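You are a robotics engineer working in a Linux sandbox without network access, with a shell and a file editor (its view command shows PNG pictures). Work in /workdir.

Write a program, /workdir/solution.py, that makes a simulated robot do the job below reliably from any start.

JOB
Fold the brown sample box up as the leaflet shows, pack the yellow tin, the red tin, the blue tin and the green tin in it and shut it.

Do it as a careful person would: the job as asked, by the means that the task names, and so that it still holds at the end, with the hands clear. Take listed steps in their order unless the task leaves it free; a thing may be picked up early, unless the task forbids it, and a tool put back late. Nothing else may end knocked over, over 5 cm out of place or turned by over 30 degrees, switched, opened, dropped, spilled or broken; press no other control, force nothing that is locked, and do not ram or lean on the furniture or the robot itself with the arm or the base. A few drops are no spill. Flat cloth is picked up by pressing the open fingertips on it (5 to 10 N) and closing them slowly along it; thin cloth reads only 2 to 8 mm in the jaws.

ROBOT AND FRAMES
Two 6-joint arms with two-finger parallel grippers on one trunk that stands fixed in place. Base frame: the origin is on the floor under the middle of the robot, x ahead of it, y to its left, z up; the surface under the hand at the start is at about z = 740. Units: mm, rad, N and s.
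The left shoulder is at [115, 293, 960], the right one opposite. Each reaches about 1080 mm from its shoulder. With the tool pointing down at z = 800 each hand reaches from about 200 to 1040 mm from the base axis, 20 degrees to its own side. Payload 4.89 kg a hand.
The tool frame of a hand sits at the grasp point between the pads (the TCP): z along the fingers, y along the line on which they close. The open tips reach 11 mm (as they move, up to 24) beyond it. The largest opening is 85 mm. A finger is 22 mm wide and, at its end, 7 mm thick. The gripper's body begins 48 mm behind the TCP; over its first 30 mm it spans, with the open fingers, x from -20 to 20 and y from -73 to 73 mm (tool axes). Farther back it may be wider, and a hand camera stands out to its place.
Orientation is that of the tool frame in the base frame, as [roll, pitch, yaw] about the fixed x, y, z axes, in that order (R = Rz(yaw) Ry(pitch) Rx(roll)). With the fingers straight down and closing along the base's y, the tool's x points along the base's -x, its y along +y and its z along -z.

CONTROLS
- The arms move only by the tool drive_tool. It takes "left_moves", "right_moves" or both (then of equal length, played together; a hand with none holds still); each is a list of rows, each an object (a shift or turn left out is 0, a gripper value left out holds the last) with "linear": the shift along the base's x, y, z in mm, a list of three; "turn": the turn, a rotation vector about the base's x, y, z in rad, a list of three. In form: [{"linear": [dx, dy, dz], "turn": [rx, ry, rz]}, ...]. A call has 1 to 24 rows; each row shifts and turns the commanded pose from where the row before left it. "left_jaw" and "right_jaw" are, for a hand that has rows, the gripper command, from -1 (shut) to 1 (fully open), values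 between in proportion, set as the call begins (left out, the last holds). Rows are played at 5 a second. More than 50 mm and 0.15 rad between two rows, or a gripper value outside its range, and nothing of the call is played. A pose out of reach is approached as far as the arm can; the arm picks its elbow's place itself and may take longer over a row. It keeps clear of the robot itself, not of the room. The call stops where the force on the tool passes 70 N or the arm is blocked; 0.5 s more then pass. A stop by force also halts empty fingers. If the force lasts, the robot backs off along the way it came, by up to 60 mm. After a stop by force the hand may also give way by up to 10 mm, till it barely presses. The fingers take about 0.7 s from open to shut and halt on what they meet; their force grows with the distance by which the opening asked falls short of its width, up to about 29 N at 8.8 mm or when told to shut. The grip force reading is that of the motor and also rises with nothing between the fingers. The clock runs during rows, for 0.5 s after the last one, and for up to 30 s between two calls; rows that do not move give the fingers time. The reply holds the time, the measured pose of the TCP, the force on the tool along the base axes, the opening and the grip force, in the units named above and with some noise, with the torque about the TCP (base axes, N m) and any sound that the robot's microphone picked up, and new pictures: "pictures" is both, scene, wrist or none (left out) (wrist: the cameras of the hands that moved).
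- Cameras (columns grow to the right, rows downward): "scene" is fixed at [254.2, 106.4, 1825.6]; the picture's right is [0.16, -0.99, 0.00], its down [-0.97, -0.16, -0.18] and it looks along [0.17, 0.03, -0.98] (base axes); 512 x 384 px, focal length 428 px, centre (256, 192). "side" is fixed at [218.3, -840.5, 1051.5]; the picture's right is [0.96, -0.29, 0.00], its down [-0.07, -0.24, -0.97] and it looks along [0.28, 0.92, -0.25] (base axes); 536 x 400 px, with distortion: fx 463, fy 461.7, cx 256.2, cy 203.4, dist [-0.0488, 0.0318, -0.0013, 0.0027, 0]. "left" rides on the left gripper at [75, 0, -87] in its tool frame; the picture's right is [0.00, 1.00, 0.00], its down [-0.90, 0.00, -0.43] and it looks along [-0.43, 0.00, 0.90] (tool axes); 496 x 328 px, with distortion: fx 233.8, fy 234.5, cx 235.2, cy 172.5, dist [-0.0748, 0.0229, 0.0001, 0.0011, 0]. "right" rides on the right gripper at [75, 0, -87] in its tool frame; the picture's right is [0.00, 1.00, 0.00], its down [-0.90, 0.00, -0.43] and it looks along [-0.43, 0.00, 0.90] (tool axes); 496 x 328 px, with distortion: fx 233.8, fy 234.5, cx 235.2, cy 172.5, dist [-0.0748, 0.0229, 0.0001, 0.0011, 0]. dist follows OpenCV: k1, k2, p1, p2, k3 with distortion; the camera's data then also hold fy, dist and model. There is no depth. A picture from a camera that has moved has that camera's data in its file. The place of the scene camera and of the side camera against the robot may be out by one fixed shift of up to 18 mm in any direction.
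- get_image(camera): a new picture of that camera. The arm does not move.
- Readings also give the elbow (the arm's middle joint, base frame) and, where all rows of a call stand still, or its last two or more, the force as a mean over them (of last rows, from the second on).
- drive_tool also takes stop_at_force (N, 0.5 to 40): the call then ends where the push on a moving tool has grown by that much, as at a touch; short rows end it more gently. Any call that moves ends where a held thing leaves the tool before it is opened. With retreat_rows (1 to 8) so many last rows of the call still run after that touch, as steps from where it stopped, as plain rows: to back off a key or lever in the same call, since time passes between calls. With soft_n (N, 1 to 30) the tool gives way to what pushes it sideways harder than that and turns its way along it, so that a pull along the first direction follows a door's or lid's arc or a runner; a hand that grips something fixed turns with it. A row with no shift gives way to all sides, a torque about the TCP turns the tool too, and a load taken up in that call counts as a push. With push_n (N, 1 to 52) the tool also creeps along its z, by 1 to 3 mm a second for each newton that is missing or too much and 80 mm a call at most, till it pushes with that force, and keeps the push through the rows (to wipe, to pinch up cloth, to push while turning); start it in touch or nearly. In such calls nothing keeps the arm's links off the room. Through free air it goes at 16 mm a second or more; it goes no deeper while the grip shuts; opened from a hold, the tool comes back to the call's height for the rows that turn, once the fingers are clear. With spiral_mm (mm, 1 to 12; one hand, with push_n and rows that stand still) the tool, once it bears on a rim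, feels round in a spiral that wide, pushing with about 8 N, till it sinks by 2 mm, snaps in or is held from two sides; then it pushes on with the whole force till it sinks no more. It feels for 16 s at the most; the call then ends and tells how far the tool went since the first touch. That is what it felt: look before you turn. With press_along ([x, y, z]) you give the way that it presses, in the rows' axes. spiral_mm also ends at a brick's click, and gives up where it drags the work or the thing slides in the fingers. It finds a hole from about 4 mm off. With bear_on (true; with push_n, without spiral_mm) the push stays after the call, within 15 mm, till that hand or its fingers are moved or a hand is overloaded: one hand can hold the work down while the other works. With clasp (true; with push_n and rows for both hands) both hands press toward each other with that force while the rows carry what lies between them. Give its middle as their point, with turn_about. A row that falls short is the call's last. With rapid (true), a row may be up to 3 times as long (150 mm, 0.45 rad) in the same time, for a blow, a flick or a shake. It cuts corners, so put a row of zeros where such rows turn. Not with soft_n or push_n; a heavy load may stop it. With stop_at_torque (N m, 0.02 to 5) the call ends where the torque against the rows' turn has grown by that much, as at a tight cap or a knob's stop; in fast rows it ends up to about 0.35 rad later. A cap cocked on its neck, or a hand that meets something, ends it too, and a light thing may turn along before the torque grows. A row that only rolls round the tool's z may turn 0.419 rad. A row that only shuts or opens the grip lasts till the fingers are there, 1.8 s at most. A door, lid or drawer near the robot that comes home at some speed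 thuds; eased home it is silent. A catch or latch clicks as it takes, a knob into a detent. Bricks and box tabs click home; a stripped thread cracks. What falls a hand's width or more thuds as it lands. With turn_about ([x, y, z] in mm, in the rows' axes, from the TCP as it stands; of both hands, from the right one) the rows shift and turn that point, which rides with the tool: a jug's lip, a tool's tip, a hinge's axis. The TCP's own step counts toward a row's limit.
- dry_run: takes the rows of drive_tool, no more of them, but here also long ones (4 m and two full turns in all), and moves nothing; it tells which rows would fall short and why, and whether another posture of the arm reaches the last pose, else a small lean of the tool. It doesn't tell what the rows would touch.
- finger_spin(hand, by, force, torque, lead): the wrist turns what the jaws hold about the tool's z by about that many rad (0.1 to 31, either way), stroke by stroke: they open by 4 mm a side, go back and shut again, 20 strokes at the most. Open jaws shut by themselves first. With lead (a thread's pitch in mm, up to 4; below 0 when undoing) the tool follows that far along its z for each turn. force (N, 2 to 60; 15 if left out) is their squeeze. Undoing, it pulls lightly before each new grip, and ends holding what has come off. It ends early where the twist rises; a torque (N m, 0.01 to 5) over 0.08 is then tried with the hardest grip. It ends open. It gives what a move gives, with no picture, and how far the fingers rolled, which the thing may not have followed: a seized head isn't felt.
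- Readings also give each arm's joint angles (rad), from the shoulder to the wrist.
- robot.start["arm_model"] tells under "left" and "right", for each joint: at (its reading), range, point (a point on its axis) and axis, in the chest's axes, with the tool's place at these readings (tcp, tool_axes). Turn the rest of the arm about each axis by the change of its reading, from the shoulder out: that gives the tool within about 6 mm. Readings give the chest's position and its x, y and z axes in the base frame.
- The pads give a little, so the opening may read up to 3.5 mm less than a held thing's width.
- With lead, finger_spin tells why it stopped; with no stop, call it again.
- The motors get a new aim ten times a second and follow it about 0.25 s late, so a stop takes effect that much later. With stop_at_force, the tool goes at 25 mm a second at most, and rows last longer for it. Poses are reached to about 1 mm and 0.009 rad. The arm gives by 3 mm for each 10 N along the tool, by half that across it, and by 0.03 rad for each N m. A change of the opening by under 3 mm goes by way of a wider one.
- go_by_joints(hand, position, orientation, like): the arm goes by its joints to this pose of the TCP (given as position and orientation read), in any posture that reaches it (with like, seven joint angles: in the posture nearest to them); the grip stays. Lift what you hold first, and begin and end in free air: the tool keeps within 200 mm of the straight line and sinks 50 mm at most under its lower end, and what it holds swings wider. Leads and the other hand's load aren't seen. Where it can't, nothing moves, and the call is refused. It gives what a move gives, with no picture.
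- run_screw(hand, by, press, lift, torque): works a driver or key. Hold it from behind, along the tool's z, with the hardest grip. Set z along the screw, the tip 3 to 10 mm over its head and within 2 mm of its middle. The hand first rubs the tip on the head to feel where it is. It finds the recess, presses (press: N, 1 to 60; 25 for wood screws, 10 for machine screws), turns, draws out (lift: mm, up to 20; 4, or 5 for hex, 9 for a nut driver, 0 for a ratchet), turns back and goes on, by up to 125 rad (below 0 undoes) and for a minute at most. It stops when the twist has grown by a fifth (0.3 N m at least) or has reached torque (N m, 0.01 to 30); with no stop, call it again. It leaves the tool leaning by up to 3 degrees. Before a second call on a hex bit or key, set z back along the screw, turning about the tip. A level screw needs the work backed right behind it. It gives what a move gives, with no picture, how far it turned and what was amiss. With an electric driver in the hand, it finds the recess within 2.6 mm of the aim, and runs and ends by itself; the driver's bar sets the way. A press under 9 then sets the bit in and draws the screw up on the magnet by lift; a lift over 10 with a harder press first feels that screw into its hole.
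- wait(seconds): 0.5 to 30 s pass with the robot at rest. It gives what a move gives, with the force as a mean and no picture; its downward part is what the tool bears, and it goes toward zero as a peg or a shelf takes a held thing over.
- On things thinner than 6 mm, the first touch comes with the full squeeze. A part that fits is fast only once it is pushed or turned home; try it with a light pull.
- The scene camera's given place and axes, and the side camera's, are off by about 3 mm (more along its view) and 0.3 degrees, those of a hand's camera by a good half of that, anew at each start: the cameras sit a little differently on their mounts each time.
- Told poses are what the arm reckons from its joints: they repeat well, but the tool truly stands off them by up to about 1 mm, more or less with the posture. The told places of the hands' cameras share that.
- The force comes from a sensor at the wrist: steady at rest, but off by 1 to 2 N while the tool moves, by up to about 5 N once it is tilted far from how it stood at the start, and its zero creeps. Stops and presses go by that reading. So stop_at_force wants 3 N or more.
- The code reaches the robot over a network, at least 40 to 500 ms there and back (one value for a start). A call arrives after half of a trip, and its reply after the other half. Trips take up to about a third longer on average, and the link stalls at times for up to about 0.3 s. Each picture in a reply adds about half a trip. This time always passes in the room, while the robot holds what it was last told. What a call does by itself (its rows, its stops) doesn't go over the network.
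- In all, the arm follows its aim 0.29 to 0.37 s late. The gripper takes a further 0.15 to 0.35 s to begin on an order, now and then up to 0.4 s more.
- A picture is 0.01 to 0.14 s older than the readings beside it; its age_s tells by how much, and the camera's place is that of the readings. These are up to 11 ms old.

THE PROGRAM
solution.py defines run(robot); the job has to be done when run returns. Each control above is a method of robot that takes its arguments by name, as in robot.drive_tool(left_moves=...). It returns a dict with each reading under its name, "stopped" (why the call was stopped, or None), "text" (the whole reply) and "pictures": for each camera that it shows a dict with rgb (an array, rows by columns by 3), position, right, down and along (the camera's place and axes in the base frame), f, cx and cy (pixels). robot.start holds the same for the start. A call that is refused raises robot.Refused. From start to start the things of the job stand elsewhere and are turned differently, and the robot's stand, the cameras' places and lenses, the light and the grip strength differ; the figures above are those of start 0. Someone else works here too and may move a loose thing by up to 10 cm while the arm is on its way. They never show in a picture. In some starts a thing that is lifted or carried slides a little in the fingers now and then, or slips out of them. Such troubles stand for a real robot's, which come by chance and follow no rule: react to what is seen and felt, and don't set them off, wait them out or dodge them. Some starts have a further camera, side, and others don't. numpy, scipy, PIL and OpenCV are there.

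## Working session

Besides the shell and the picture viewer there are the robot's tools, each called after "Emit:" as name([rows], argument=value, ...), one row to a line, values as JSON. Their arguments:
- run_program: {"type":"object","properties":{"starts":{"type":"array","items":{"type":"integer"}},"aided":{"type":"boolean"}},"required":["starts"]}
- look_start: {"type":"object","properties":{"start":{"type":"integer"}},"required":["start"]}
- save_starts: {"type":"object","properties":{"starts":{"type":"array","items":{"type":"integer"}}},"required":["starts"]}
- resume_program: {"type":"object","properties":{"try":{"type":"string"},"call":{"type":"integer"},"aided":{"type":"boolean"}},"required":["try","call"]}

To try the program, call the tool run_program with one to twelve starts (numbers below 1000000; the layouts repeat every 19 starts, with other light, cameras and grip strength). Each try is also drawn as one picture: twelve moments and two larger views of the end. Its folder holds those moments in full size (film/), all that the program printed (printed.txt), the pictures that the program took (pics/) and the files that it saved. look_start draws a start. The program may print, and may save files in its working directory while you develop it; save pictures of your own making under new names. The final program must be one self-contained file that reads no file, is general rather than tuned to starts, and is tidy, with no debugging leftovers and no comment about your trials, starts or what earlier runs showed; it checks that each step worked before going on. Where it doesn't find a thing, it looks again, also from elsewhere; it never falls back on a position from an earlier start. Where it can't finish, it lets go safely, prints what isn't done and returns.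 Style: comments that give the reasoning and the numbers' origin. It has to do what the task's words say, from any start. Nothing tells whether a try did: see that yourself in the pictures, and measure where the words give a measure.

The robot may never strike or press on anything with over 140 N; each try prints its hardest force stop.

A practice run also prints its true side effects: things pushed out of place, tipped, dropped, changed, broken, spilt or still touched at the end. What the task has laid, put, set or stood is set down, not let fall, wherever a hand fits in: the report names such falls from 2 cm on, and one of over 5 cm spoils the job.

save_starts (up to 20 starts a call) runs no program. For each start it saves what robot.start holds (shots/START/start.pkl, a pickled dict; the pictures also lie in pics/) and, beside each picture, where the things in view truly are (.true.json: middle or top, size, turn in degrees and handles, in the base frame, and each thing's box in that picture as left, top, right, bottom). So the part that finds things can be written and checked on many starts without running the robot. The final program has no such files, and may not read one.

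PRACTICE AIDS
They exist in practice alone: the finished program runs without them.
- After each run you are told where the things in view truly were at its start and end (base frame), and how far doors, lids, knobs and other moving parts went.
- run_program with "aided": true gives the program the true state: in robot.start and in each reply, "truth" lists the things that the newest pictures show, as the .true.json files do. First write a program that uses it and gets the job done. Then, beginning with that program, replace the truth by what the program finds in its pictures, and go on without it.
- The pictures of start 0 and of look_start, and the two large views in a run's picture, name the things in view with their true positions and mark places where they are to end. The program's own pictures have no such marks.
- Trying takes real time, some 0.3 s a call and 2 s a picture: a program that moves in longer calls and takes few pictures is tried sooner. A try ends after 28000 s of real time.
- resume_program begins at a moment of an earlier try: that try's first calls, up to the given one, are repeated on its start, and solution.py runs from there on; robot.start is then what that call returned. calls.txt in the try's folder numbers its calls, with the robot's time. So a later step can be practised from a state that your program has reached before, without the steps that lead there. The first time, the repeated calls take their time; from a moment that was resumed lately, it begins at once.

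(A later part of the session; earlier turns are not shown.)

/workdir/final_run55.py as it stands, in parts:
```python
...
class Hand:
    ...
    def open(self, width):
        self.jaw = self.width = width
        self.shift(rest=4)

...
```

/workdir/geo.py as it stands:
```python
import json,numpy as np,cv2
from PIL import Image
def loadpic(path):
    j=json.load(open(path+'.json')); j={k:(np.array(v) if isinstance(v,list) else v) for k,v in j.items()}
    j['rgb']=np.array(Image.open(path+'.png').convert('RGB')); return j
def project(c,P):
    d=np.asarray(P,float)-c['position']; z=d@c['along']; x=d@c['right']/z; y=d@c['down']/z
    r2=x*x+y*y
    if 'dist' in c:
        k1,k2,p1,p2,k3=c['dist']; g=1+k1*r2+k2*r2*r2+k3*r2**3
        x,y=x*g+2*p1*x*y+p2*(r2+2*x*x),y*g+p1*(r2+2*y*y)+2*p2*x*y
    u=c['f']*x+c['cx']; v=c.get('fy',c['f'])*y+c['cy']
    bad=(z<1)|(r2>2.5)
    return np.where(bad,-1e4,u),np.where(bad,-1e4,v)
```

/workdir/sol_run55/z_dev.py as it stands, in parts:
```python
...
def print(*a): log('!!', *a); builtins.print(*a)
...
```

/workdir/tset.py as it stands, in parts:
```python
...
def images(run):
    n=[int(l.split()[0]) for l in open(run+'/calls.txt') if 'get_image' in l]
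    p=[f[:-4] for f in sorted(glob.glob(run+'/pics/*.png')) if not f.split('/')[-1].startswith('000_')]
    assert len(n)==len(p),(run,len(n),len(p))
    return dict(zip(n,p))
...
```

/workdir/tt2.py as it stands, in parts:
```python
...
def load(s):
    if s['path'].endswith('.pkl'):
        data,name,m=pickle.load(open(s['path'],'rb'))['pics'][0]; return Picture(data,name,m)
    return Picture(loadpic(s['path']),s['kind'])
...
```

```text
truly, parts that move: brown sample box left side turns from 90 (shut) to 0 (open) degrees: -0 at the start, -0 to 141.7 on the way, 90.1 at the end; brown sample box left back ear turns from 90 (shut) to 0 (open) degrees: 0 at the start, -15.7 to 158.4 on the way, 89.4 at the end; brown sample box left front ear turns from 90 (shut) to 0 (open) degrees: -0 at the start, -15.8 to 160.7 on the way, 89.6 at the end; brown sample box left lid wing turns from 90 (shut) to 0 (open) degrees: 0 at the start, 0 to 172 on the way, 98 at the end; brown sample box back wall turns from 90 (shut) to 0 (open) degrees: -0 at the start, -0.6 to 90.7 on the way, 87.4 at the end; brown sample box front wall turns from 90 (shut) to 0 (open) degrees: -0 at the start, -0.1 to 90.8 on the way, 89.4 at the end; brown sample box wall top turns from 90 (shut) to 0 (open) degrees: -0 at the start, -0 to 98.6 on the way, 88.3 at the end; brown sample box lid flap turns from 90 (shut) to 0 (open) degrees: 0 at the start, 0 to 110 on the way, 87.2 at the end
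The box is folded, packed and shut.

start 227: the program ran to its end; ended at 881 s after 393 calls; force stops 0; side effects: none; picture: runs/055_start227/film.png
truly, at the start (base frame, mm): brown sample box middle [437.0, -200.0, 741.0], turned 177.0 degrees; yellow tin middle [410.0, 114.0, 754.0], turned -115.0 degrees; brown sample box inside top [437.0, -201.0, 743.0], turned 177.0 degrees; red tin middle [480.0, 124.0, 754.0], turned -101.0 degrees; blue tin middle [548.0, 101.0, 754.0], turned -87.0 degrees; green tin middle [618.0, 111.0, 754.0], turned -73.0 degrees; sample box leaflet middle [808.0, -231.0, 873.0], turned -90.0 degrees; brown sample box left side middle [547.0, -206.0, 741.0], turned to 0.0 degrees (shut 90.0, open 0.0); brown sample box left back ear middle [541.0, -299.0, 741.0], turned to 0.0 degrees (shut 90.0, open 0.0); sample tray middle [514.0, 112.0, 744.0], turned -95.0 degrees; brown sample box left front ear middle [553.0, -112.0, 741.0], turned to -0.0 degrees (shut 90.0, open 0.0); brown sample box left lid wing middle [525.0, -390.0, 741.0], turned to 0.0 degrees (shut 90.0, open 0.0); checked towel middle [776.0, 143.0, 760.0], its own corners [[819.0, 24.0, 741.0], [868.0, 79.0, 741.0], [669.0, 241.0, 743.0], [787.0, 135.0, 785.0]], 22% lying open; brown sample box back wall middle [431.0, -293.0, 741.0], turned to -0.0 degrees (shut 90.0, open 0.0); brown sample box front wall middle [442.0, -107.0, 741.0], turned to -0.0 degrees (shut 90.0, open 0.0); brown sample box lid middle [426.0, -381.0, 741.0], turned to 0.0 degrees (shut 90.0, open 0.0)
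truly, at the end (base frame, mm): brown sample box middle [477.0, -149.0, 741.0], turned -175.0 degrees; yellow tin middle [513.0, -173.0, 753.0], turned -160.0 degrees; brown sample box inside top [477.0, -150.0, 743.0], turned -175.0 degrees; red tin middle [448.0, -179.0, 753.0], turned -151.0 degrees; blue tin middle [508.0, -123.0, 753.0], turned -139.0 degrees; green tin middle [443.0, -129.0, 753.0], turned -130.0 degrees; sample tray middle [514.0, 112.0, 744.0], turned -95.0 degrees; brown sample box wall top middle [471.0, -83.0, 789.0], turned to 90.7 degrees (shut 90.0, open 0.0); brown sample box back wall middle [482.0, -219.0, 766.0], turned to 87.3 degrees (shut 90.0, open 0.0); brown sample box right back ear middle [422.0, -219.0, 766.0], turned to 89.4 degrees (shut 90.0, open 0.0); brown sample box front wall middle [471.0, -79.0, 766.0], turned to 89.4 degrees (shut 90.0, open 0.0); brown sample box left front ear middle [528.0, -78.0, 766.0], turned to 89.6 degrees (shut 90.0, open 0.0); brown sample box inner wall middle [471.0, -87.0, 766.0], turned to 88.4 degrees (shut 90.0, open 0.0); brown sample box lid flap middle [472.0, -91.0, 772.0], turned to 87.9 degrees (shut 90.0, open 0.0); brown sample box left back ear middle [541.0, -209.0, 766.0], turned to 89.4 degrees (shut 90.0, open 0.0); brown sample box right front ear middle [414.0, -88.0, 766.0], turned to 89.6 degrees (shut 90.0, open 0.0)
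truly, parts that move: brown sample box left side turns from 90 (shut) to 0 (open) degrees: 0 at the start, 0 to 140.2 on the way, 89.9 at the end; brown sample box left back ear turns from 90 (shut) to 0 (open) degrees: 0 at the start, -11.8 to 158.4 on the way, 89.4 at the end; brown sample box left front ear turns from 90 (shut) to 0 (open) degrees: -0 at the start, -11.8 to 159.8 on the way, 89.6 at the end; brown sample box left lid wing turns from 90 (shut) to 0 (open) degrees: 0 at the start, 0 to 172 on the way, 97.2 at the end; brown sample box back wall turns from 90 (shut) to 0 (open) degrees: -0 at the start, -0.6 to 90.8 on the way, 87.3 at the end; brown sample box front wall turns from 90 (shut) to 0 (open) degrees: -0 at the start, -0.1 to 90.8 on the way, 89.4 at the end; brown sample box lid turns from 90 (shut) to 0 (open) degrees: 0 at the start, -0.2 to 91.6 on the way, 91.6 at the end; brown sample box lid flap turns from 90 (shut) to 0 (open) degrees: 0 at the start, 0 to 113.5 on the way, 87.9 at the end
The box is folded, packed and shut.

start 228: the program ran to its end; ended at 797 s after 385 calls; force stops 0; side effects: none; picture: runs/055_start228/film.png
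truly, at the start (base frame, mm): brown sample box middle [468.0, -100.0, 741.0], turned 173.0 degrees; yellow tin middle [343.0, 262.0, 754.0], turned -122.0 degrees; brown sample box inside top [468.0, -101.0, 743.0], turned 173.0 degrees; red tin middle [413.0, 264.0, 754.0], turned -108.0 degrees; blue tin middle [478.0, 234.0, 754.0], turned -94.0 degrees; green tin middle [548.0, 235.0, 754.0], turned -80.0 degrees; brown sample box left front ear middle [590.0, -19.0, 741.0], turned to -0.0 degrees (shut 90.0, open 0.0); brown sample box left side middle [578.0, -113.0, 741.0], turned to 0.0 degrees (shut 90.0, open 0.0); brown sample box front wall middle [480.0, -7.0, 741.0], turned to -0.0 degrees (shut 90.0, open 0.0); brown sample box wall top middle [483.0, 20.0, 741.0], turned to -0.0 degrees (shut 90.0, open 0.0); brown sample box inner wall middle [487.0, 47.0, 741.0], turned to 0.0 degrees (shut 90.0, open 0.0); sample box leaflet middle [805.0, -105.0, 873.0], turned -83.0 degrees; brown sample box left back ear middle [566.0, -205.0, 741.0], turned to 0.0 degrees (shut 90.0, open 0.0); brown sample box back wall middle [457.0, -192.0, 741.0], turned to -0.0 degrees (shut 90.0, open 0.0); brown sample box right front ear middle [370.0, 9.0, 741.0], turned to -0.0 degrees (shut 90.0, open 0.0); brown sample box right side middle [358.0, -86.0, 741.0], turned to 0.0 degrees (shut 90.0, open 0.0)
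truly, at the end (base frame, mm): brown sample box middle [456.0, -88.0, 741.0], turned -173.0 degrees; yellow tin middle [491.0, -114.0, 753.0], turned -177.0 degrees; brown sample box inside top [456.0, -90.0, 743.0], turned -173.0 degrees; red tin middle [425.0, -121.0, 753.0], turned -167.0 degrees; blue tin middle [485.0, -62.0, 753.0], turned -152.0 degrees; green tin middle [419.0, -69.0, 753.0], turned -142.0 degrees; sample tray middle [446.0, 249.0, 744.0], turned -102.0 degrees; brown sample box wall top middle [448.0, -23.0, 790.0], turned to 87.3 degrees (shut 90.0, open 0.0); brown sample box back wall middle [464.0, -158.0, 766.0], turned to 87.3 degrees (shut 90.0, open 0.0); brown sample box left front ear middle [505.0, -16.0, 765.0], turned to 89.6 degrees (shut 90.0, open 0.0); brown sample box front wall middle [448.0, -20.0, 766.0], turned to 89.4 degrees (shut 90.0, open 0.0); brown sample box right back ear middle [404.0, -161.0, 766.0], turned to 89.4 degrees (shut 90.0, open 0.0); brown sample box inner wall middle [449.0, -27.0, 766.0], turned to 91.9 degrees (shut 90.0, open 0.0); brown sample box lid flap middle [449.0, -31.0, 773.0], turned to 88.1 degrees (shut 90.0, open 0.0); brown sample box left back ear middle [522.0, -147.0, 765.0], turned to 89.4 degrees (shut 90.0, open 0.0); yellow t-shirt middle [711.0, -480.0, 775.0], its own corners (two of the hem, then the upper outer ends) [[792.0, -485.0, 742.0], [716.0, -503.0, 741.0], [695.0, -382.0, 741.0], [772.0, -553.0, 743.0]], the middle of its top edge [619.0, -427.0, 742.0], 17% lying open
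truly, parts that move: brown sample box left front ear turns from 90 (shut) to 0 (open) degrees: -0 at the start, -13.9 to 160.5 on the way, 89.6 at the end; brown sample box left side turns from 90 (shut) to 0 (open) degrees: 0 at the start, 0 to 141.2 on the way, 90.5 at the end; brown sample box front wall turns from 90 (shut) to 0 (open) degrees: -0 at the start, -0.1 to 90.5 on the way, 89.4 at the end; brown sample box wall top turns from 90 (shut) to 0 (open) degrees: -0 at the start, -0 to 98 on the way, 87.3 at the end; brown sample box inner wall turns from 90 (shut) to 0 (open) degrees: 0 at the start, 0 to 108.3 on the way, 91.9 at the end; brown sample box left back ear turns from 90 (shut) to 0 (open) degrees: 0 at the start, -13.8 to 158.4 on the way, 89.4 at the end; brown sample box back wall turns from 90 (shut) to 0 (open) degrees: -0 at the start, -0.7 to 90.7 on the way, 87.3 at the end; brown sample box right front ear turns from 90 (shut) to 0 (open) degrees: -0 at the start, -10.9 to 160.9 on the way, 89.6 at the end
The box is folded, packed and shut.

start 229: the program ran to its end; ended at 935 s after 398 calls; force stops 0; side effects: none; picture: runs/055_start229/film.png
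truly, at the start (base frame, mm): brown sample box middle [547.0, -184.0, 741.0], turned 149.0 degrees; yellow tin middle [632.0, 115.0, 754.0], turned 82.0 degrees; brown sample box inside top [547.0, -186.0, 743.0], turned 149.0 degrees; red tin middle [567.0, 85.0, 754.0], turned 96.0 degrees; blue tin middle [496.0, 87.0, 754.0], turned 110.0 degrees; green tin middle [432.0, 58.0, 754.0], turned 124.0 degrees; brown sample box left back ear middle [595.0, -320.0, 741.0], turned to 0.0 degrees (shut 90.0, open 0.0); brown sample box left lid wing middle [540.0, -394.0, 741.0], turned to 0.0 degrees (shut 90.0, open 0.0); brown sample box left side middle [643.0, -240.0, 741.0], turned to 0.0 degrees (shut 90.0, open 0.0); sample box leaflet middle [865.0, -209.0, 873.0], turned -94.0 degrees; yellow t-shirt middle [761.0, -580.0, 775.0], its own corners (two of the hem, then the upper outer ends) [[842.0, -585.0, 742.0], [766.0, -603.0, 741.0], [745.0, -482.0, 741.0], [822.0, -653.0, 743.0]], the middle of its top edge [669.0, -527.0, 742.0], 17% lying open; sample tray middle [532.0, 86.0, 744.0], turned 102.0 degrees; brown sample box back wall middle [500.0, -264.0, 741.0], turned to -0.0 degrees (shut 90.0, open 0.0); brown sample box lid middle [455.0, -340.0, 741.0], turned to 0.0 degrees (shut 90.0, open 0.0); brown sample box left front ear middle [691.0, -158.0, 741.0], turned to -0.0 degrees (shut 90.0, open 0.0); brown sample box lid flap middle [413.0, -412.0, 741.0], turned to 0.0 degrees (shut 90.0, open 0.0)
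truly, at the end (base frame, mm): brown sample box middle [488.0, -138.0, 741.0], turned -174.0 degrees; yellow tin middle [524.0, -163.0, 753.0], turned 26.0 degrees; brown sample box inside top [488.0, -140.0, 743.0], turned -174.0 degrees; red tin middle [459.0, -169.0, 753.0], turned 46.0 degrees; blue tin middle [519.0, -111.0, 753.0], turned 67.0 degrees; green tin middle [453.0, -118.0, 753.0], turned 70.0 degrees; sample tray middle [532.0, 86.0, 744.0], turned 102.0 degrees; brown sample box wall top middle [480.0, -73.0, 790.0], turned to 86.6 degrees (shut 90.0, open 0.0); brown sample box right back ear middle [435.0, -211.0, 766.0], turned to 89.4 degrees (shut 90.0, open 0.0); brown sample box back wall middle [495.0, -208.0, 766.0], turned to 87.3 degrees (shut 90.0, open 0.0); brown sample box front wall middle [480.0, -70.0, 766.0], turned to 89.4 degrees (shut 90.0, open 0.0); brown sample box inner wall middle [481.0, -77.0, 766.0], turned to 92.5 degrees (shut 90.0, open 0.0); brown sample box left front ear middle [537.0, -67.0, 765.0], turned to 89.6 degrees (shut 90.0, open 0.0); brown sample box lid flap middle [481.0, -81.0, 772.0], turned to 87.8 degrees (shut 90.0, open 0.0); brown sample box right front ear middle [423.0, -79.0, 766.0], turned to 89.6 degrees (shut 90.0, open 0.0); brown sample box left back ear middle [554.0, -197.0, 765.0], turned to 89.5 degrees (shut 90.0, open 0.0)
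truly, parts that move: brown sample box left back ear turns from 90 (shut) to 0 (open) degrees: 0 at the start, -11.9 to 158.2 on the way, 89.5 at the end; brown sample box left lid wing turns from 90 (shut) to 0 (open) degrees: 0 at the start, 0 to 172 on the way, 97.4 at the end; brown sample box left side turns from 90 (shut) to 0 (open) degrees: 0 at the start, 0 to 140.3 on the way, 90.9 at the end; brown sample box back wall turns from 90 (shut) to 0 (open) degrees: -0 at the start, -0.9 to 90.9 on the way, 87.3 at the end; brown sample box lid turns from 90 (shut) to 0 (open) degrees: 0 at the start, -1.2 to 91.7 on the way, 91.7 at the end; brown sample box left front ear turns from 90 (shut) to 0 (open) degrees: -0 at the start, -12 to 160.9 on the way, 89.6 at the end; brown sample box lid flap turns from 90 (shut) to 0 (open) degrees: 0 at the start, 0 to 114.4 on the way, 87.8 at the end; brown sample box right lid wing turns from 90 (shut) to 0 (open) degrees: 0 at the start, 0 to 172 on the way, 97.2 at the end
The box is folded, packed and shut.

start 230: the program ran to its end; ended at 1032 s after 417 calls; force stops 0; side effects: none; picture: runs/055_start230/film.png
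truly, at the start (base frame, mm): brown sample box middle [352.0, -148.0, 741.0], turned -34.0 degrees; yellow tin middle [527.0, 253.0, 754.0], turned 67.0 degrees; brown sample box inside top [353.0, -146.0, 743.0], turned -34.0 degrees; red tin middle [457.0, 240.0, 754.0], turned 81.0 degrees; blue tin middle [389.0, 260.0, 754.0], turned 95.0 degrees; green tin middle [319.0, 248.0, 754.0], turned 109.0 degrees; sample box leaflet middle [690.0, -124.0, 873.0], turned -89.0 degrees; brown sample box right lid wing middle [538.0, -51.0, 741.0], turned to 0.0 degrees (shut 90.0, open 0.0); brown sample box right back ear middle [495.0, -133.0, 741.0], turned to 0.0 degrees (shut 90.0, open 0.0); brown sample box lid middle [453.0, 3.0, 741.0], turned to 0.0 degrees (shut 90.0, open 0.0); brown sample box right side middle [443.0, -210.0, 741.0], turned to 0.0 degrees (shut 90.0, open 0.0); brown sample box back wall middle [404.0, -70.0, 741.0], turned to -0.0 degrees (shut 90.0, open 0.0); brown sample box lid flap middle [500.0, 72.0, 741.0], turned to 0.0 degrees (shut 90.0, open 0.0); brown sample box right front ear middle [390.0, -288.0, 741.0], turned to -0.0 degrees (shut 90.0, open 0.0); brown sample box left lid wing middle [372.0, 61.0, 741.0], turned to 0.0 degrees (shut 90.0, open 0.0); brown sample box left back ear middle [312.0, -9.0, 741.0], turned to 0.0 degrees (shut 90.0, open 0.0)
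truly, at the end (base frame, mm): brown sample box middle [378.0, 69.0, 741.0], turned -173.0 degrees; yellow tin middle [413.0, 67.0, 753.0], turned 2.0 degrees; brown sample box inside top [378.0, 68.0, 743.0], turned -173.0 degrees; red tin middle [347.0, 55.0, 753.0], turned 21.0 degrees; blue tin middle [407.0, 106.0, 753.0], turned 37.0 degrees; green tin middle [343.0, 96.0, 753.0], turned 57.0 degrees; sample tray middle [423.0, 250.0, 744.0], turned 87.0 degrees; sample box leaflet middle [690.0, -124.0, 873.0], turned -89.0 degrees; brown sample box left front ear middle [427.0, 141.0, 765.0], turned to 89.6 degrees (shut 90.0, open 0.0); brown sample box left back ear middle [445.0, 11.0, 765.0], turned to 89.4 degrees (shut 90.0, open 0.0); brown sample box wall top middle [371.0, 135.0, 789.0], turned to 94.8 degrees (shut 90.0, open 0.0); brown sample box back wall middle [386.0, 0.0, 766.0], turned to 87.3 degrees (shut 90.0, open 0.0); checked towel middle [676.0, 243.0, 760.0], its own corners [[719.0, 124.0, 741.0], [768.0, 179.0, 741.0], [569.0, 341.0, 743.0], [687.0, 235.0, 785.0]], 22% lying open; brown sample box front wall middle [370.0, 138.0, 766.0], turned to 89.4 degrees (shut 90.0, open 0.0); brown sample box inner wall middle [371.0, 131.0, 765.0], turned to 84.3 degrees (shut 90.0, open 0.0); brown sample box lid flap middle [372.0, 127.0, 772.0], turned to 87.9 degrees (shut 90.0, open 0.0)
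truly, parts that move: brown sample box right lid wing turns from 90 (shut) to 0 (open) degrees: 0 at the start, 0 to 172 on the way, 98 at the end; brown sample box right back ear turns from 90 (shut) to 0 (open) degrees: 0 at the start, -12.7 to 159.4 on the way, 89.4 at the end; brown sample box lid turns from 90 (shut) to 0 (open) degrees: 0 at the start, -0.6 to 91.6 on the way, 91.6 at the end; brown sample box right side turns from 90 (shut) to 0 (open) degrees: 0 at the start, 0 to 140.6 on the way, 89.8 at the end; brown sample box back wall turns from 90 (shut) to 0 (open) degrees: -0 at the start, -1.1 to 90.9 on the way, 87.3 at the end; brown sample box lid flap turns from 90 (shut) to 0 (open) degrees: 0 at the start, 0 to 110.5 on the way, 87.9 at the end; brown sample box right front ear turns from 90 (shut) to 0 (open) degrees: -0 at the start, -12.7 to 160.3 on the way, 89.6 at the end; brown sample box left lid wing turns from 90 (shut) to 0 (open) degrees: 0 at the start, 0 to 172 on the way, 98.2 at the end
Trying to shut the lid: the lid is not shut
The box is folded, packed and shut.

start 231: the program ran to its end; ended at 925 s after 398 calls; force stops 0; side effects: none; picture: runs/055_start231/film.png
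truly, at the start (base frame, mm): brown sample box middle [570.0, -190.0, 741.0], turned -171.0 degrees; yellow tin middle [455.0, 72.0, 754.0], turned -71.0 degrees; brown sample box inside top [570.0, -191.0, 743.0], turned -171.0 degrees; red tin middle [498.0, 128.0, 754.0], turned -57.0 degrees; blue tin middle [562.0, 159.0, 754.0], turned -43.0 degrees; green tin middle [605.0, 215.0, 754.0], turned -29.0 degrees; brown sample box left back ear middle [694.0, -263.0, 741.0], turned to 0.0 degrees (shut 90.0, open 0.0); brown sample box back wall middle [585.0, -282.0, 741.0], turned to -0.0 degrees (shut 90.0, open 0.0); brown sample box left lid wing middle [699.0, -355.0, 741.0], turned to 0.0 degrees (shut 90.0, open 0.0); brown sample box lid middle [600.0, -369.0, 741.0], turned to 0.0 degrees (shut 90.0, open 0.0); sample box leaflet middle [834.0, -175.0, 873.0], turned -89.0 degrees; brown sample box left side middle [679.0, -172.0, 741.0], turned to 0.0 degrees (shut 90.0, open 0.0); brown sample box lid flap middle [614.0, -451.0, 741.0], turned to 0.0 degrees (shut 90.0, open 0.0); brown sample box right lid wing middle [502.0, -388.0, 741.0], turned to 0.0 degrees (shut 90.0, open 0.0); brown sample box right back ear middle [476.0, -299.0, 741.0], turned to 0.0 degrees (shut 90.0, open 0.0); brown sample box right side middle [461.0, -208.0, 741.0], turned to 0.0 degrees (shut 90.0, open 0.0)
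truly, at the end (base frame, mm): brown sample box middle [531.0, -122.0, 741.0], turned -174.0 degrees; yellow tin middle [565.0, -147.0, 753.0], turned -113.0 degrees; brown sample box inside top [531.0, -123.0, 743.0], turned -174.0 degrees; red tin middle [501.0, -153.0, 753.0], turned -104.0 degrees; blue tin middle [560.0, -96.0, 753.0], turned -99.0 degrees; green tin middle [496.0, -103.0, 753.0], turned -93.0 degrees; sample tray middle [530.0, 143.0, 744.0], turned -51.0 degrees; brown sample box wall top middle [524.0, -56.0, 789.0], turned to 90.9 degrees (shut 90.0, open 0.0); brown sample box right back ear middle [479.0, -194.0, 766.0], turned to 89.4 degrees (shut 90.0, open 0.0); brown sample box front wall middle [524.0, -53.0, 766.0], turned to 89.4 degrees (shut 90.0, open 0.0); brown sample box back wall middle [539.0, -191.0, 766.0], turned to 87.3 degrees (shut 90.0, open 0.0); brown sample box right front ear middle [467.0, -62.0, 766.0], turned to 89.6 degrees (shut 90.0, open 0.0); brown sample box inner wall middle [524.0, -60.0, 766.0], turned to 88.3 degrees (shut 90.0, open 0.0); brown sample box lid flap middle [525.0, -64.0, 773.0], turned to 88.1 degrees (shut 90.0, open 0.0); brown sample box left front ear middle [581.0, -50.0, 765.0], turned to 89.6 degrees (shut 90.0, open 0.0); brown sample box left back ear middle [597.0, -181.0, 765.0], turned to 89.4 degrees (shut 90.0, open 0.0)
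truly, parts that move: brown sample box left back ear turns from 90 (shut) to 0 (open) degrees: 0 at the start, -11.2 to 159.3 on the way, 89.4 at the end; brown sample box back wall turns from 90 (shut) to 0 (open) degrees: -0 at the start, -1 to 90.6 on the way, 87.3 at the end; brown sample box left lid wing turns from 90 (shut) to 0 (open) degrees: 0 at the start, 0 to 172 on the way, 97.4 at the end; brown sample box lid turns from 90 (shut) to 0 (open) degrees: 0 at the start, -1.2 to 91.2 on the way, 91.2 at the end; brown sample box left side turns from 90 (shut) to 0 (open) degrees: 0 at the start, 0 to 139.9 on the way, 90.5 at the end; brown sample box lid flap turns from 90 (shut) to 0 (open) degrees: 0 at the start, 0 to 109.3 on the way, 88.1 at the end; brown sample box right lid wing turns from 90 (shut) to 0 (open) degrees: 0 at the start, 0 to 172 on the way, 97 at the end; brown sample box right back ear turns from 90 (shut) to 0 (open) degrees: 0 at the start, -9.6 to 159.6 on the way, 89.4 at the end
The box is folded, packed and shut.

start 232: the program ran to its end; ended at 834 s after 389 calls; force stops 0; side effects: none; picture: runs/055_start232/film.png
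truly, at the start (base frame, mm): brown sample box middle [498.0, -213.0, 741.0], turned -147.0 degrees; yellow tin middle [568.0, 248.0, 754.0], turned 102.0 degrees; brown sample box inside top [499.0, -214.0, 743.0], turned -147.0 degrees; red tin middle [518.0, 198.0, 754.0], turned 116.0 degrees; blue tin middle [452.0, 174.0, 754.0], turned 130.0 degrees; green tin middle [402.0, 124.0, 754.0], turned 144.0 degrees; brown sample box left side middle [590.0, -152.0, 741.0], turned to 0.0 degrees (shut 90.0, open 0.0); brown sample box front wall middle [446.0, -135.0, 741.0], turned to -0.0 degrees (shut 90.0, open 0.0); brown sample box left front ear middle [538.0, -73.0, 741.0], turned to -0.0 degrees (shut 90.0, open 0.0); brown sample box back wall middle [549.0, -291.0, 741.0], turned to -0.0 degrees (shut 90.0, open 0.0); brown sample box wall top middle [431.0, -112.0, 741.0], turned to -0.0 degrees (shut 90.0, open 0.0); brown sample box left back ear middle [641.0, -229.0, 741.0], turned to 0.0 degrees (shut 90.0, open 0.0); brown sample box inner wall middle [417.0, -89.0, 741.0], turned to 0.0 degrees (shut 90.0, open 0.0); brown sample box right side middle [405.0, -273.0, 741.0], turned to 0.0 degrees (shut 90.0, open 0.0); brown sample box right front ear middle [353.0, -194.0, 741.0], turned to -0.0 degrees (shut 90.0, open 0.0); brown sample box right back ear middle [456.0, -351.0, 741.0], turned to 0.0 degrees (shut 90.0, open 0.0)
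truly, at the end (base frame, mm): brown sample box middle [483.0, -133.0, 741.0], turned -174.0 degrees; yellow tin middle [518.0, -154.0, 753.0], turned 38.0 degrees; brown sample box inside top [483.0, -135.0, 743.0], turned -174.0 degrees; red tin middle [453.0, -160.0, 753.0], turned 56.0 degrees; blue tin middle [513.0, -104.0, 753.0], turned 78.0 degrees; green tin middle [447.0, -112.0, 753.0], turned 101.0 degrees; sample tray middle [485.0, 186.0, 744.0], turned 122.0 degrees; brown sample box wall top middle [477.0, -68.0, 790.0], turned to 86.3 degrees (shut 90.0, open 0.0); brown sample box back wall middle [490.0, -203.0, 766.0], turned to 87.3 degrees (shut 90.0, open 0.0); brown sample box right back ear middle [430.0, -205.0, 766.0], turned to 89.4 degrees (shut 90.0, open 0.0); brown sample box front wall middle [476.0, -64.0, 766.0], turned to 89.4 degrees (shut 90.0, open 0.0); brown sample box left front ear middle [533.0, -62.0, 765.0], turned to 89.6 degrees (shut 90.0, open 0.0); brown sample box inner wall middle [477.0, -72.0, 766.0], turned to 92.9 degrees (shut 90.0, open 0.0); brown sample box lid flap middle [477.0, -76.0, 773.0], turned to 88.0 degrees (shut 90.0, open 0.0); brown sample box right front ear middle [419.0, -74.0, 766.0], turned to 89.6 degrees (shut 90.0, open 0.0); brown sample box left back ear middle [549.0, -193.0, 765.0], turned to 89.4 degrees (shut 90.0, open 0.0)
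truly, parts that move: brown sample box left side turns from 90 (shut) to 0 (open) degrees: 0 at the start, 0 to 140.3 on the way, 90.3 at the end; brown sample box front wall turns from 90 (shut) to 0 (open) degrees: -0 at the start, -0.1 to 90.6 on the way, 89.4 at the end; brown sample box left front ear turns from 90 (shut) to 0 (open) degrees: -0 at the start, -12 to 161.3 on the way, 89.6 at the end; brown sample box back wall turns from 90 (shut) to 0 (open) degrees: -0 at the start, -0.8 to 91.5 on the way, 87.3 at the end; brown sample box wall top turns from 90 (shut) to 0 (open) degrees: -0 at the start, -0 to 97.2 on the way, 86.3 at the end; brown sample box left back ear turns from 90 (shut) to 0 (open) degrees: 0 at the start, -12 to 158.9 on the way, 89.4 at the end; brown sample box inner wall turns from 90 (shut) to 0 (open) degrees: 0 at the start, 0 to 106.1 on the way, 92.9 at the end; brown sample box right side turns from 90 (shut) to 0 (open) degrees: 0 at the start, 0 to 137.7 on the way, 89 at the end
The box is folded, packed and shut.

start 233: the program ran to its end; ended at 920 s after 392 calls; force stops 0; side effects: none; picture: runs/055_start233/film.png
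truly, at the start (base frame, mm): brown sample box middle [555.0, -56.0, 741.0], turned -165.0 degrees; yellow tin middle [383.0, 279.0, 754.0], turned -125.0 degrees; brown sample box inside top [556.0, -58.0, 743.0], turned -165.0 degrees; red tin middle [453.0, 277.0, 754.0], turned -111.0 degrees; blue tin middle [516.0, 243.0, 754.0], turned -97.0 degrees; green tin middle [587.0, 241.0, 754.0], turned -83.0 degrees; brown sample box back wall middle [580.0, -146.0, 741.0], turned to -0.0 degrees (shut 90.0, open 0.0); brown sample box right back ear middle [474.0, -175.0, 741.0], turned to 0.0 degrees (shut 90.0, open 0.0); brown sample box right side middle [449.0, -86.0, 741.0], turned to 0.0 degrees (shut 90.0, open 0.0); brown sample box lid middle [604.0, -231.0, 741.0], turned to 0.0 degrees (shut 90.0, open 0.0); brown sample box right lid wing middle [508.0, -261.0, 741.0], turned to 0.0 degrees (shut 90.0, open 0.0); brown sample box left back ear middle [687.0, -116.0, 741.0], turned to 0.0 degrees (shut 90.0, open 0.0); brown sample box left side middle [662.0, -27.0, 741.0], turned to 0.0 degrees (shut 90.0, open 0.0); brown sample box front wall middle [531.0, 34.0, 741.0], turned to -0.0 degrees (shut 90.0, open 0.0); brown sample box left lid wing middle [701.0, -207.0, 741.0], turned to 0.0 degrees (shut 90.0, open 0.0); sample box leaflet middle [824.0, -142.0, 873.0], turned -88.0 degrees
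truly, at the end (base frame, mm): brown sample box middle [508.0, -87.0, 741.0], turned -174.0 degrees; yellow tin middle [542.0, -112.0, 753.0], turned 175.0 degrees; brown sample box inside top [508.0, -88.0, 743.0], turned -174.0 degrees; red tin middle [478.0, -117.0, 753.0], turned -175.0 degrees; blue tin middle [537.0, -61.0, 753.0], turned -160.0 degrees; green tin middle [473.0, -67.0, 753.0], turned -148.0 degrees; sample tray middle [485.0, 260.0, 744.0], turned -105.0 degrees; brown sample box wall top middle [501.0, -21.0, 789.0], turned to 91.0 degrees (shut 90.0, open 0.0); brown sample box right back ear middle [455.0, -158.0, 766.0], turned to 89.4 degrees (shut 90.0, open 0.0); brown sample box back wall middle [515.0, -156.0, 766.0], turned to 87.3 degrees (shut 90.0, open 0.0); brown sample box front wall middle [501.0, -18.0, 766.0], turned to 89.4 degrees (shut 90.0, open 0.0); brown sample box inner wall middle [502.0, -25.0, 766.0], turned to 88.2 degrees (shut 90.0, open 0.0); brown sample box lid flap middle [502.0, -29.0, 772.0], turned to 87.6 degrees (shut 90.0, open 0.0); brown sample box right front ear middle [444.0, -27.0, 766.0], turned to 89.6 degrees (shut 90.0, open 0.0); brown sample box left front ear middle [559.0, -15.0, 766.0], turned to 89.6 degrees (shut 90.0, open 0.0); brown sample box left back ear middle [574.0, -146.0, 766.0], turned to 89.4 degrees (shut 90.0, open 0.0)
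truly, parts that move: brown sample box back wall turns from 90 (shut) to 0 (open) degrees: -0 at the start, -0.6 to 90.7 on the way, 87.3 at the end; brown sample box right back ear turns from 90 (shut) to 0 (open) degrees: 0 at the start, -8.7 to 158.4 on the way, 89.4 at the end; brown sample box right side turns from 90 (shut) to 0 (open) degrees: 0 at the start, 0 to 138.6 on the way, 89.3 at the end; brown sample box lid turns from 90 (shut) to 0 (open) degrees: 0 at the start, -0.6 to 91.9 on the way, 91.9 at the end; brown sample box right lid wing turns from 90 (shut) to 0 (open) degrees: 0 at the start, 0 to 172 on the way, 97.3 at the end; brown sample box left back ear turns from 90 (shut) to 0 (open) degrees: 0 at the start, -12.6 to 158.8 on the way, 89.4 at the end; brown sample box left side turns from 90 (shut) to 0 (open) degrees: 0 at the start, 0 to 140.6 on the way, 89.7 at the end; brown sample box front wall turns from 90 (shut) to 0 (open) degrees: -0 at the start, -0.1 to 90.8 on the way, 89.4 at the end
The box is folded, packed and shut.

start 234: the program ran to its end; ended at 841 s after 381 calls; force stops 0; side effects: none; picture: runs/055_start234/film.png
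truly, at the start (base frame, mm): brown sample box middle [482.0, -109.0, 741.0], turned 161.0 degrees; yellow tin middle [391.0, 212.0, 754.0], turned -123.0 degrees; brown sample box inside top [481.0, -111.0, 743.0], turned 161.0 degrees; red tin middle [461.0, 212.0, 754.0], turned -109.0 degrees; blue tin middle [525.0, 181.0, 754.0], turned -95.0 degrees; green tin middle [596.0, 181.0, 754.0], turned -81.0 degrees; brown sample box left side middle [586.0, -144.0, 741.0], turned to 0.0 degrees (shut 90.0, open 0.0); brown sample box left back ear middle [557.0, -232.0, 741.0], turned to 0.0 degrees (shut 90.0, open 0.0); brown sample box back wall middle [452.0, -197.0, 741.0], turned to -0.0 degrees (shut 90.0, open 0.0); brown sample box left front ear middle [617.0, -54.0, 741.0], turned to -0.0 degrees (shut 90.0, open 0.0); brown sample box front wall middle [511.0, -21.0, 741.0], turned to -0.0 degrees (shut 90.0, open 0.0); brown sample box wall top middle [520.0, 5.0, 741.0], turned to -0.0 degrees (shut 90.0, open 0.0); brown sample box inner wall middle [529.0, 31.0, 741.0], turned to 0.0 degrees (shut 90.0, open 0.0); brown sample box right side middle [377.0, -74.0, 741.0], turned to 0.0 degrees (shut 90.0, open 0.0); brown sample box left lid wing middle [518.0, -315.0, 741.0], turned to 0.0 degrees (shut 90.0, open 0.0); brown sample box lid middle [424.0, -281.0, 741.0], turned to 0.0 degrees (shut 90.0, open 0.0)
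truly, at the end (base frame, mm): brown sample box middle [514.0, -141.0, 741.0], turned -169.0 degrees; yellow tin middle [552.0, -163.0, 753.0], turned -170.0 degrees; brown sample box inside top [515.0, -143.0, 743.0], turned -169.0 degrees; red tin middle [488.0, -175.0, 753.0], turned -160.0 degrees; blue tin middle [543.0, -111.0, 753.0], turned -147.0 degrees; green tin middle [478.0, -124.0, 753.0], turned -137.0 degrees; sample tray middle [493.0, 196.0, 744.0], turned -103.0 degrees; brown sample box right back ear middle [468.0, -217.0, 766.0], turned to 89.4 degrees (shut 90.0, open 0.0); brown sample box wall top middle [502.0, -76.0, 789.0], turned to 91.9 degrees (shut 90.0, open 0.0); brown sample box front wall middle [501.0, -73.0, 766.0], turned to 89.4 degrees (shut 90.0, open 0.0); brown sample box back wall middle [527.0, -210.0, 766.0], turned to 87.3 degrees (shut 90.0, open 0.0); brown sample box inner wall middle [503.0, -80.0, 766.0], turned to 87.2 degrees (shut 90.0, open 0.0); brown sample box lid flap middle [504.0, -84.0, 773.0], turned to 88.0 degrees (shut 90.0, open 0.0); brown sample box left front ear middle [558.0, -66.0, 765.0], turned to 89.6 degrees (shut 90.0, open 0.0); brown sample box right front ear middle [446.0, -87.0, 766.0], turned to 89.6 degrees (shut 90.0, open 0.0); brown sample box left back ear middle [585.0, -195.0, 765.0], turned to 89.4 degrees (shut 90.0, open 0.0)
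truly, parts that move: brown sample box left side turns from 90 (shut) to 0 (open) degrees: 0 at the start, 0 to 140.6 on the way, 90.7 at the end; brown sample box left back ear turns from 90 (shut) to 0 (open) degrees: 0 at the start, -12.7 to 158.7 on the way, 89.4 at the end; brown sample box back wall turns from 90 (shut) to 0 (open) degrees: -0 at the start, -0.9 to 90.5 on the way, 87.3 at the end; brown sample box left front ear turns from 90 (shut) to 0 (open) degrees: -0 at the start, -12.7 to 160.4 on the way, 89.6 at the end; brown sample box front wall turns from 90 (shut) to 0 (open) degrees: -0 at the start, -0.1 to 90.8 on the way, 89.4 at the end; brown sample box wall top turns from 90 (shut) to 0 (open) degrees: -0 at the start, -0 to 98.3 on the way, 91.9 at the end; brown sample box inner wall turns from 90 (shut) to 0 (open) degrees: 0 at the start, 0 to 109.8 on the way, 87.2 at the end; brown sample box right side turns from 90 (shut) to 0 (open) degrees: 0 at the start, 0 to 140.1 on the way, 89.4 at the end
The box is folded, packed and shut.

start 235: the program ran to its end; ended at 889 s after 414 calls; force stops 0; side effects: none; picture: runs/055_start235/film.png
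truly, at the start (base frame, mm): brown sample box middle [417.0, -208.0, 741.0], turned 152.0 degrees; yellow tin middle [373.0, 172.0, 754.0], turned -122.0 degrees; brown sample box inside top [416.0, -209.0, 743.0], turned 152.0 degrees; red tin middle [444.0, 174.0, 754.0], turned -108.0 degrees; blue tin middle [508.0, 144.0, 754.0], turned -94.0 degrees; green tin middle [579.0, 145.0, 754.0], turned -80.0 degrees; sample box leaflet middle [846.0, -217.0, 873.0], turned -108.0 degrees; brown sample box left front ear middle [559.0, -175.0, 741.0], turned to -0.0 degrees (shut 90.0, open 0.0); brown sample box left side middle [515.0, -259.0, 741.0], turned to -0.0 degrees (shut 90.0, open 0.0); brown sample box left back ear middle [472.0, -341.0, 741.0], turned to 0.0 degrees (shut 90.0, open 0.0); brown sample box front wall middle [460.0, -125.0, 741.0], turned to -0.0 degrees (shut 90.0, open 0.0); brown sample box wall top middle [473.0, -101.0, 741.0], turned to -0.0 degrees (shut 90.0, open 0.0); checked towel middle [776.0, 143.0, 760.0], its own corners [[819.0, 24.0, 741.0], [868.0, 79.0, 741.0], [669.0, 241.0, 743.0], [787.0, 135.0, 785.0]], 22% lying open; sample tray middle [476.0, 159.0, 744.0], turned -102.0 degrees; brown sample box inner wall middle [486.0, -77.0, 741.0], turned to -0.0 degrees (shut 90.0, open 0.0); brown sample box back wall middle [374.0, -290.0, 741.0], turned to -0.0 degrees (shut 90.0, open 0.0)
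truly, at the end (base frame, mm): brown sample box middle [461.0, -27.0, 741.0], turned -173.0 degrees; yellow tin middle [498.0, -68.0, 753.0], turned -165.0 degrees; brown sample box inside top [461.0, -29.0, 743.0], turned -173.0 degrees; red tin middle [434.0, -75.0, 753.0], turned -169.0 degrees; blue tin middle [494.0, -21.0, 753.0], turned -148.0 degrees; green tin middle [427.0, -27.0, 753.0], turned -132.0 degrees; sample tray middle [476.0, 159.0, 744.0], turned -102.0 degrees; brown sample box wall top middle [453.0, 39.0, 789.0], turned to 91.9 degrees (shut 90.0, open 0.0); brown sample box back wall middle [469.0, -97.0, 766.0], turned to 87.3 degrees (shut 90.0, open 0.0); brown sample box left front ear middle [510.0, 45.0, 765.0], turned to 89.6 degrees (shut 90.0, open 0.0); brown sample box front wall middle [453.0, 42.0, 766.0], turned to 89.4 degrees (shut 90.0, open 0.0); brown sample box right back ear middle [409.0, -99.0, 766.0], turned to 89.4 degrees (shut 90.0, open 0.0); brown sample box inner wall middle [454.0, 35.0, 766.0], turned to 87.2 degrees (shut 90.0, open 0.0); brown sample box lid flap middle [454.0, 30.0, 773.0], turned to 87.9 degrees (shut 90.0, open 0.0); brown sample box left back ear middle [527.0, -85.0, 765.0], turned to 89.4 degrees (shut 90.0, open 0.0); brown sample box right front ear middle [396.0, 32.0, 766.0], turned to 89.6 degrees (shut 90.0, open 0.0)
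truly, parts that move: brown sample box left front ear turns from 90 (shut) to 0 (open) degrees: -0 at the start, -14.4 to 159.6 on the way, 89.6 at the end; brown sample box left side turns from 90 (shut) to 0 (open) degrees: -0 at the start, -0 to 141.4 on the way, 90.6 at the end; brown sample box left back ear turns from 90 (shut) to 0 (open) degrees: 0 at the start, -14.4 to 158.6 on the way, 89.4 at the end; brown sample box front wall turns from 90 (shut) to 0 (open) degrees: -0 at the start, -0.1 to 90.7 on the way, 89.4 at the end; brown sample box wall top turns from 90 (shut) to 0 (open) degrees: -0 at the start, -0 to 96.1 on the way, 91.9 at the end; brown sample box inner wall turns from 90 (shut) to 0 (open) degrees: -0 at the start, -0 to 110.1 on the way, 87.2 at the end; brown sample box back wall turns from 90 (shut) to 0 (open) degrees: -0 at the start, -0.9 to 90.6 on the way, 87.3 at the end; brown sample box left lid wing turns from 90 (shut) to 0 (open) degrees: 0 at the start, 0 to 172 on the way, 97.2 at the end
Trying to shut the lid: the lid is not shut
The box is folded, packed and shut.
```

```bash
cd /workdir && python - <<'E'
from tset import images
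import json,numpy as np,cv2
rows=[]
for run in('runs/055_start235','runs/055_start230','runs/055_start234'):
    I=images(run); ns=list(I)[-5:]; print(run,[(n,I[n].split('/')[-1],np.round(json.load(open(I[n]+'.json'))['position']).astype(int).tolist()) for n in ns])
    if '234' not in run: rows.append(np.hstack([cv2.resize(cv2.imread(I[n]+'.png'),(420,278)) for n in ns[1:]]))
    L=[l.split() for l in open(run+'/calls.txt')]; k=ns[1] if '234' not in run else ns[3]
    print(' '.join('%s:%.1f'%(b[0],float(b[1])-float(a[1])) for a,b in zip(L[k-3:k+24],L[k-2:k+25])))
cv2.imwrite('v/a.png',np.vstack(rows))
E
ls runs/055_start235/pics/000* runs/055_start230/pics/000*|grep side
```

```text
runs/055_start235 [(366, '412_left', [433, -68, 882]), (369, '415_left', [457, -1, 1028]), (387, '434_right', [497, -334, 937]), (394, '441_left', [442, 129, 1030]), (413, '461_right', [482, -204, 938])]
368:2.4 369:0.0 370:3.2 371:2.3 372:2.2 373:5.2 374:1.1 375:4.9 376:2.7 377:1.5 378:1.2 379:1.7 380:3.3 381:2.2 382:1.1 383:2.3 384:1.3 385:2.6 386:3.7 387:0.1 388:1.5 389:2.6 390:1.3 391:2.1 392:1.5 393:3.0 394:0.0
runs/055_start230 [(369, '418_left', [373, 105, 1029]), (387, '437_right', [415, -229, 937]), (389, '439_right', [414, -228, 1057]), (397, '448_left', [360, 224, 1037]), (416, '468_right', [400, -106, 937])]
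386:4.0 387:0.5 388:2.6 389:0.4 390:1.8 391:2.4 392:2.8 393:1.9 394:2.6 395:1.9 396:3.2 397:0.4 398:3.1 399:2.8 400:1.9 401:4.4 402:1.4 403:5.2 404:3.1 405:1.5 406:1.8 407:1.4 408:2.0 409:3.7 410:2.4 411:1.4 412:2.6
runs/055_start234 [(352, '398_left', [461, -18, 919]), (355, '401_left', [466, -55, 856]), (358, '404_left', [466, -55, 881]), (361, '407_left', [486, 13, 1028]), (380, '427_right', [550, -315, 938])]
360:2.4 361:0.1 362:3.3 363:2.5 364:2.6 365:4.8 366:1.1 367:5.0 368:2.7 369:1.4 370:1.5 371:1.2 372:2.7 373:3.3 374:2.2 375:1.1 376:2.4 377:1.5 378:2.6 379:3.7 380:0.2 381:3.8
runs/055_start230/pics/000_side.json
runs/055_start230/pics/000_side.png
runs/055_start235/pics/000_side.json
runs/055_start235/pics/000_side.png
```

View /workdir/v/a.png

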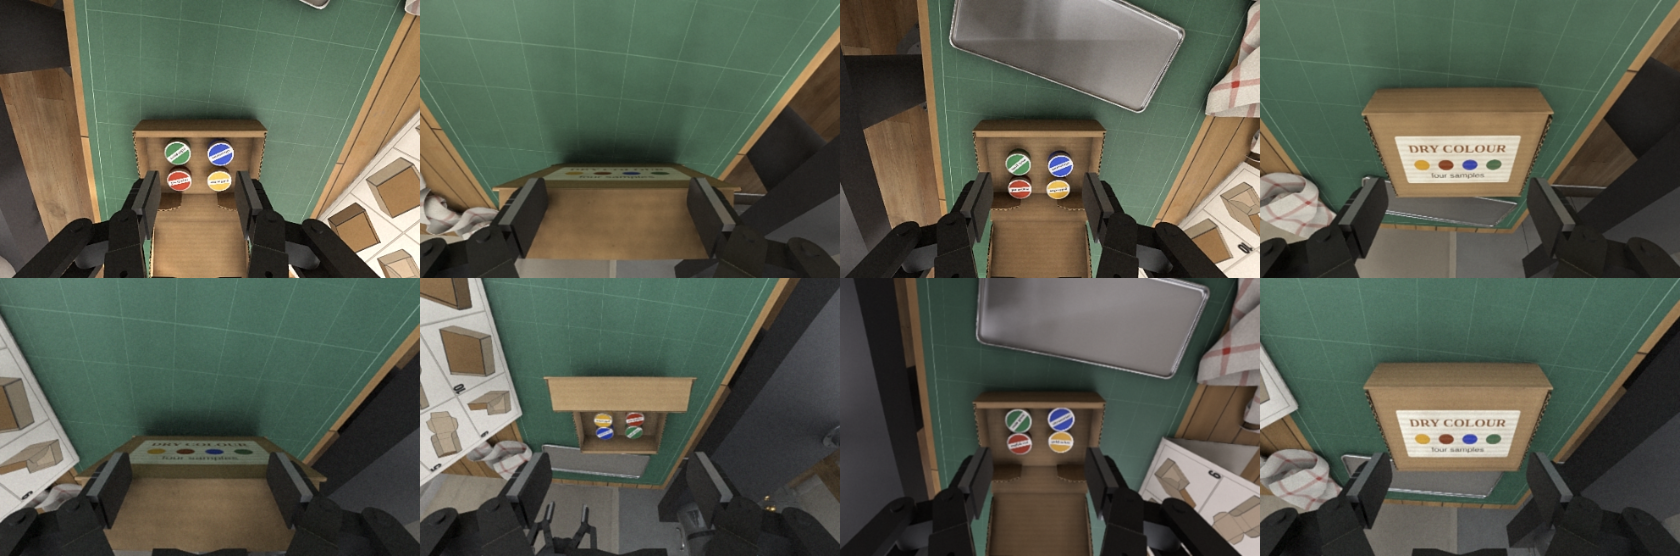

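```bash
cd /workdir; cmp solution.py final_run55.py && echo same; wc -l sol/*.py; ls runs | tail -20
```

```text
same
  132 sol/a_base.py
  181 sol/b_vision.py
   64 sol/c_things.py
  291 sol/d_hands.py
  689 sol/e_job.py
   82 sol/z_dev.py
 1439 total
051_start372
051_start374
051_start381
052_start329
053_start381
054_start321
054_start329
054_start381
055_start224
055_start225
055_start226
055_start227
055_start228
055_start229
055_start230
055_start231
055_start232
055_start233
055_start234
055_start235
```

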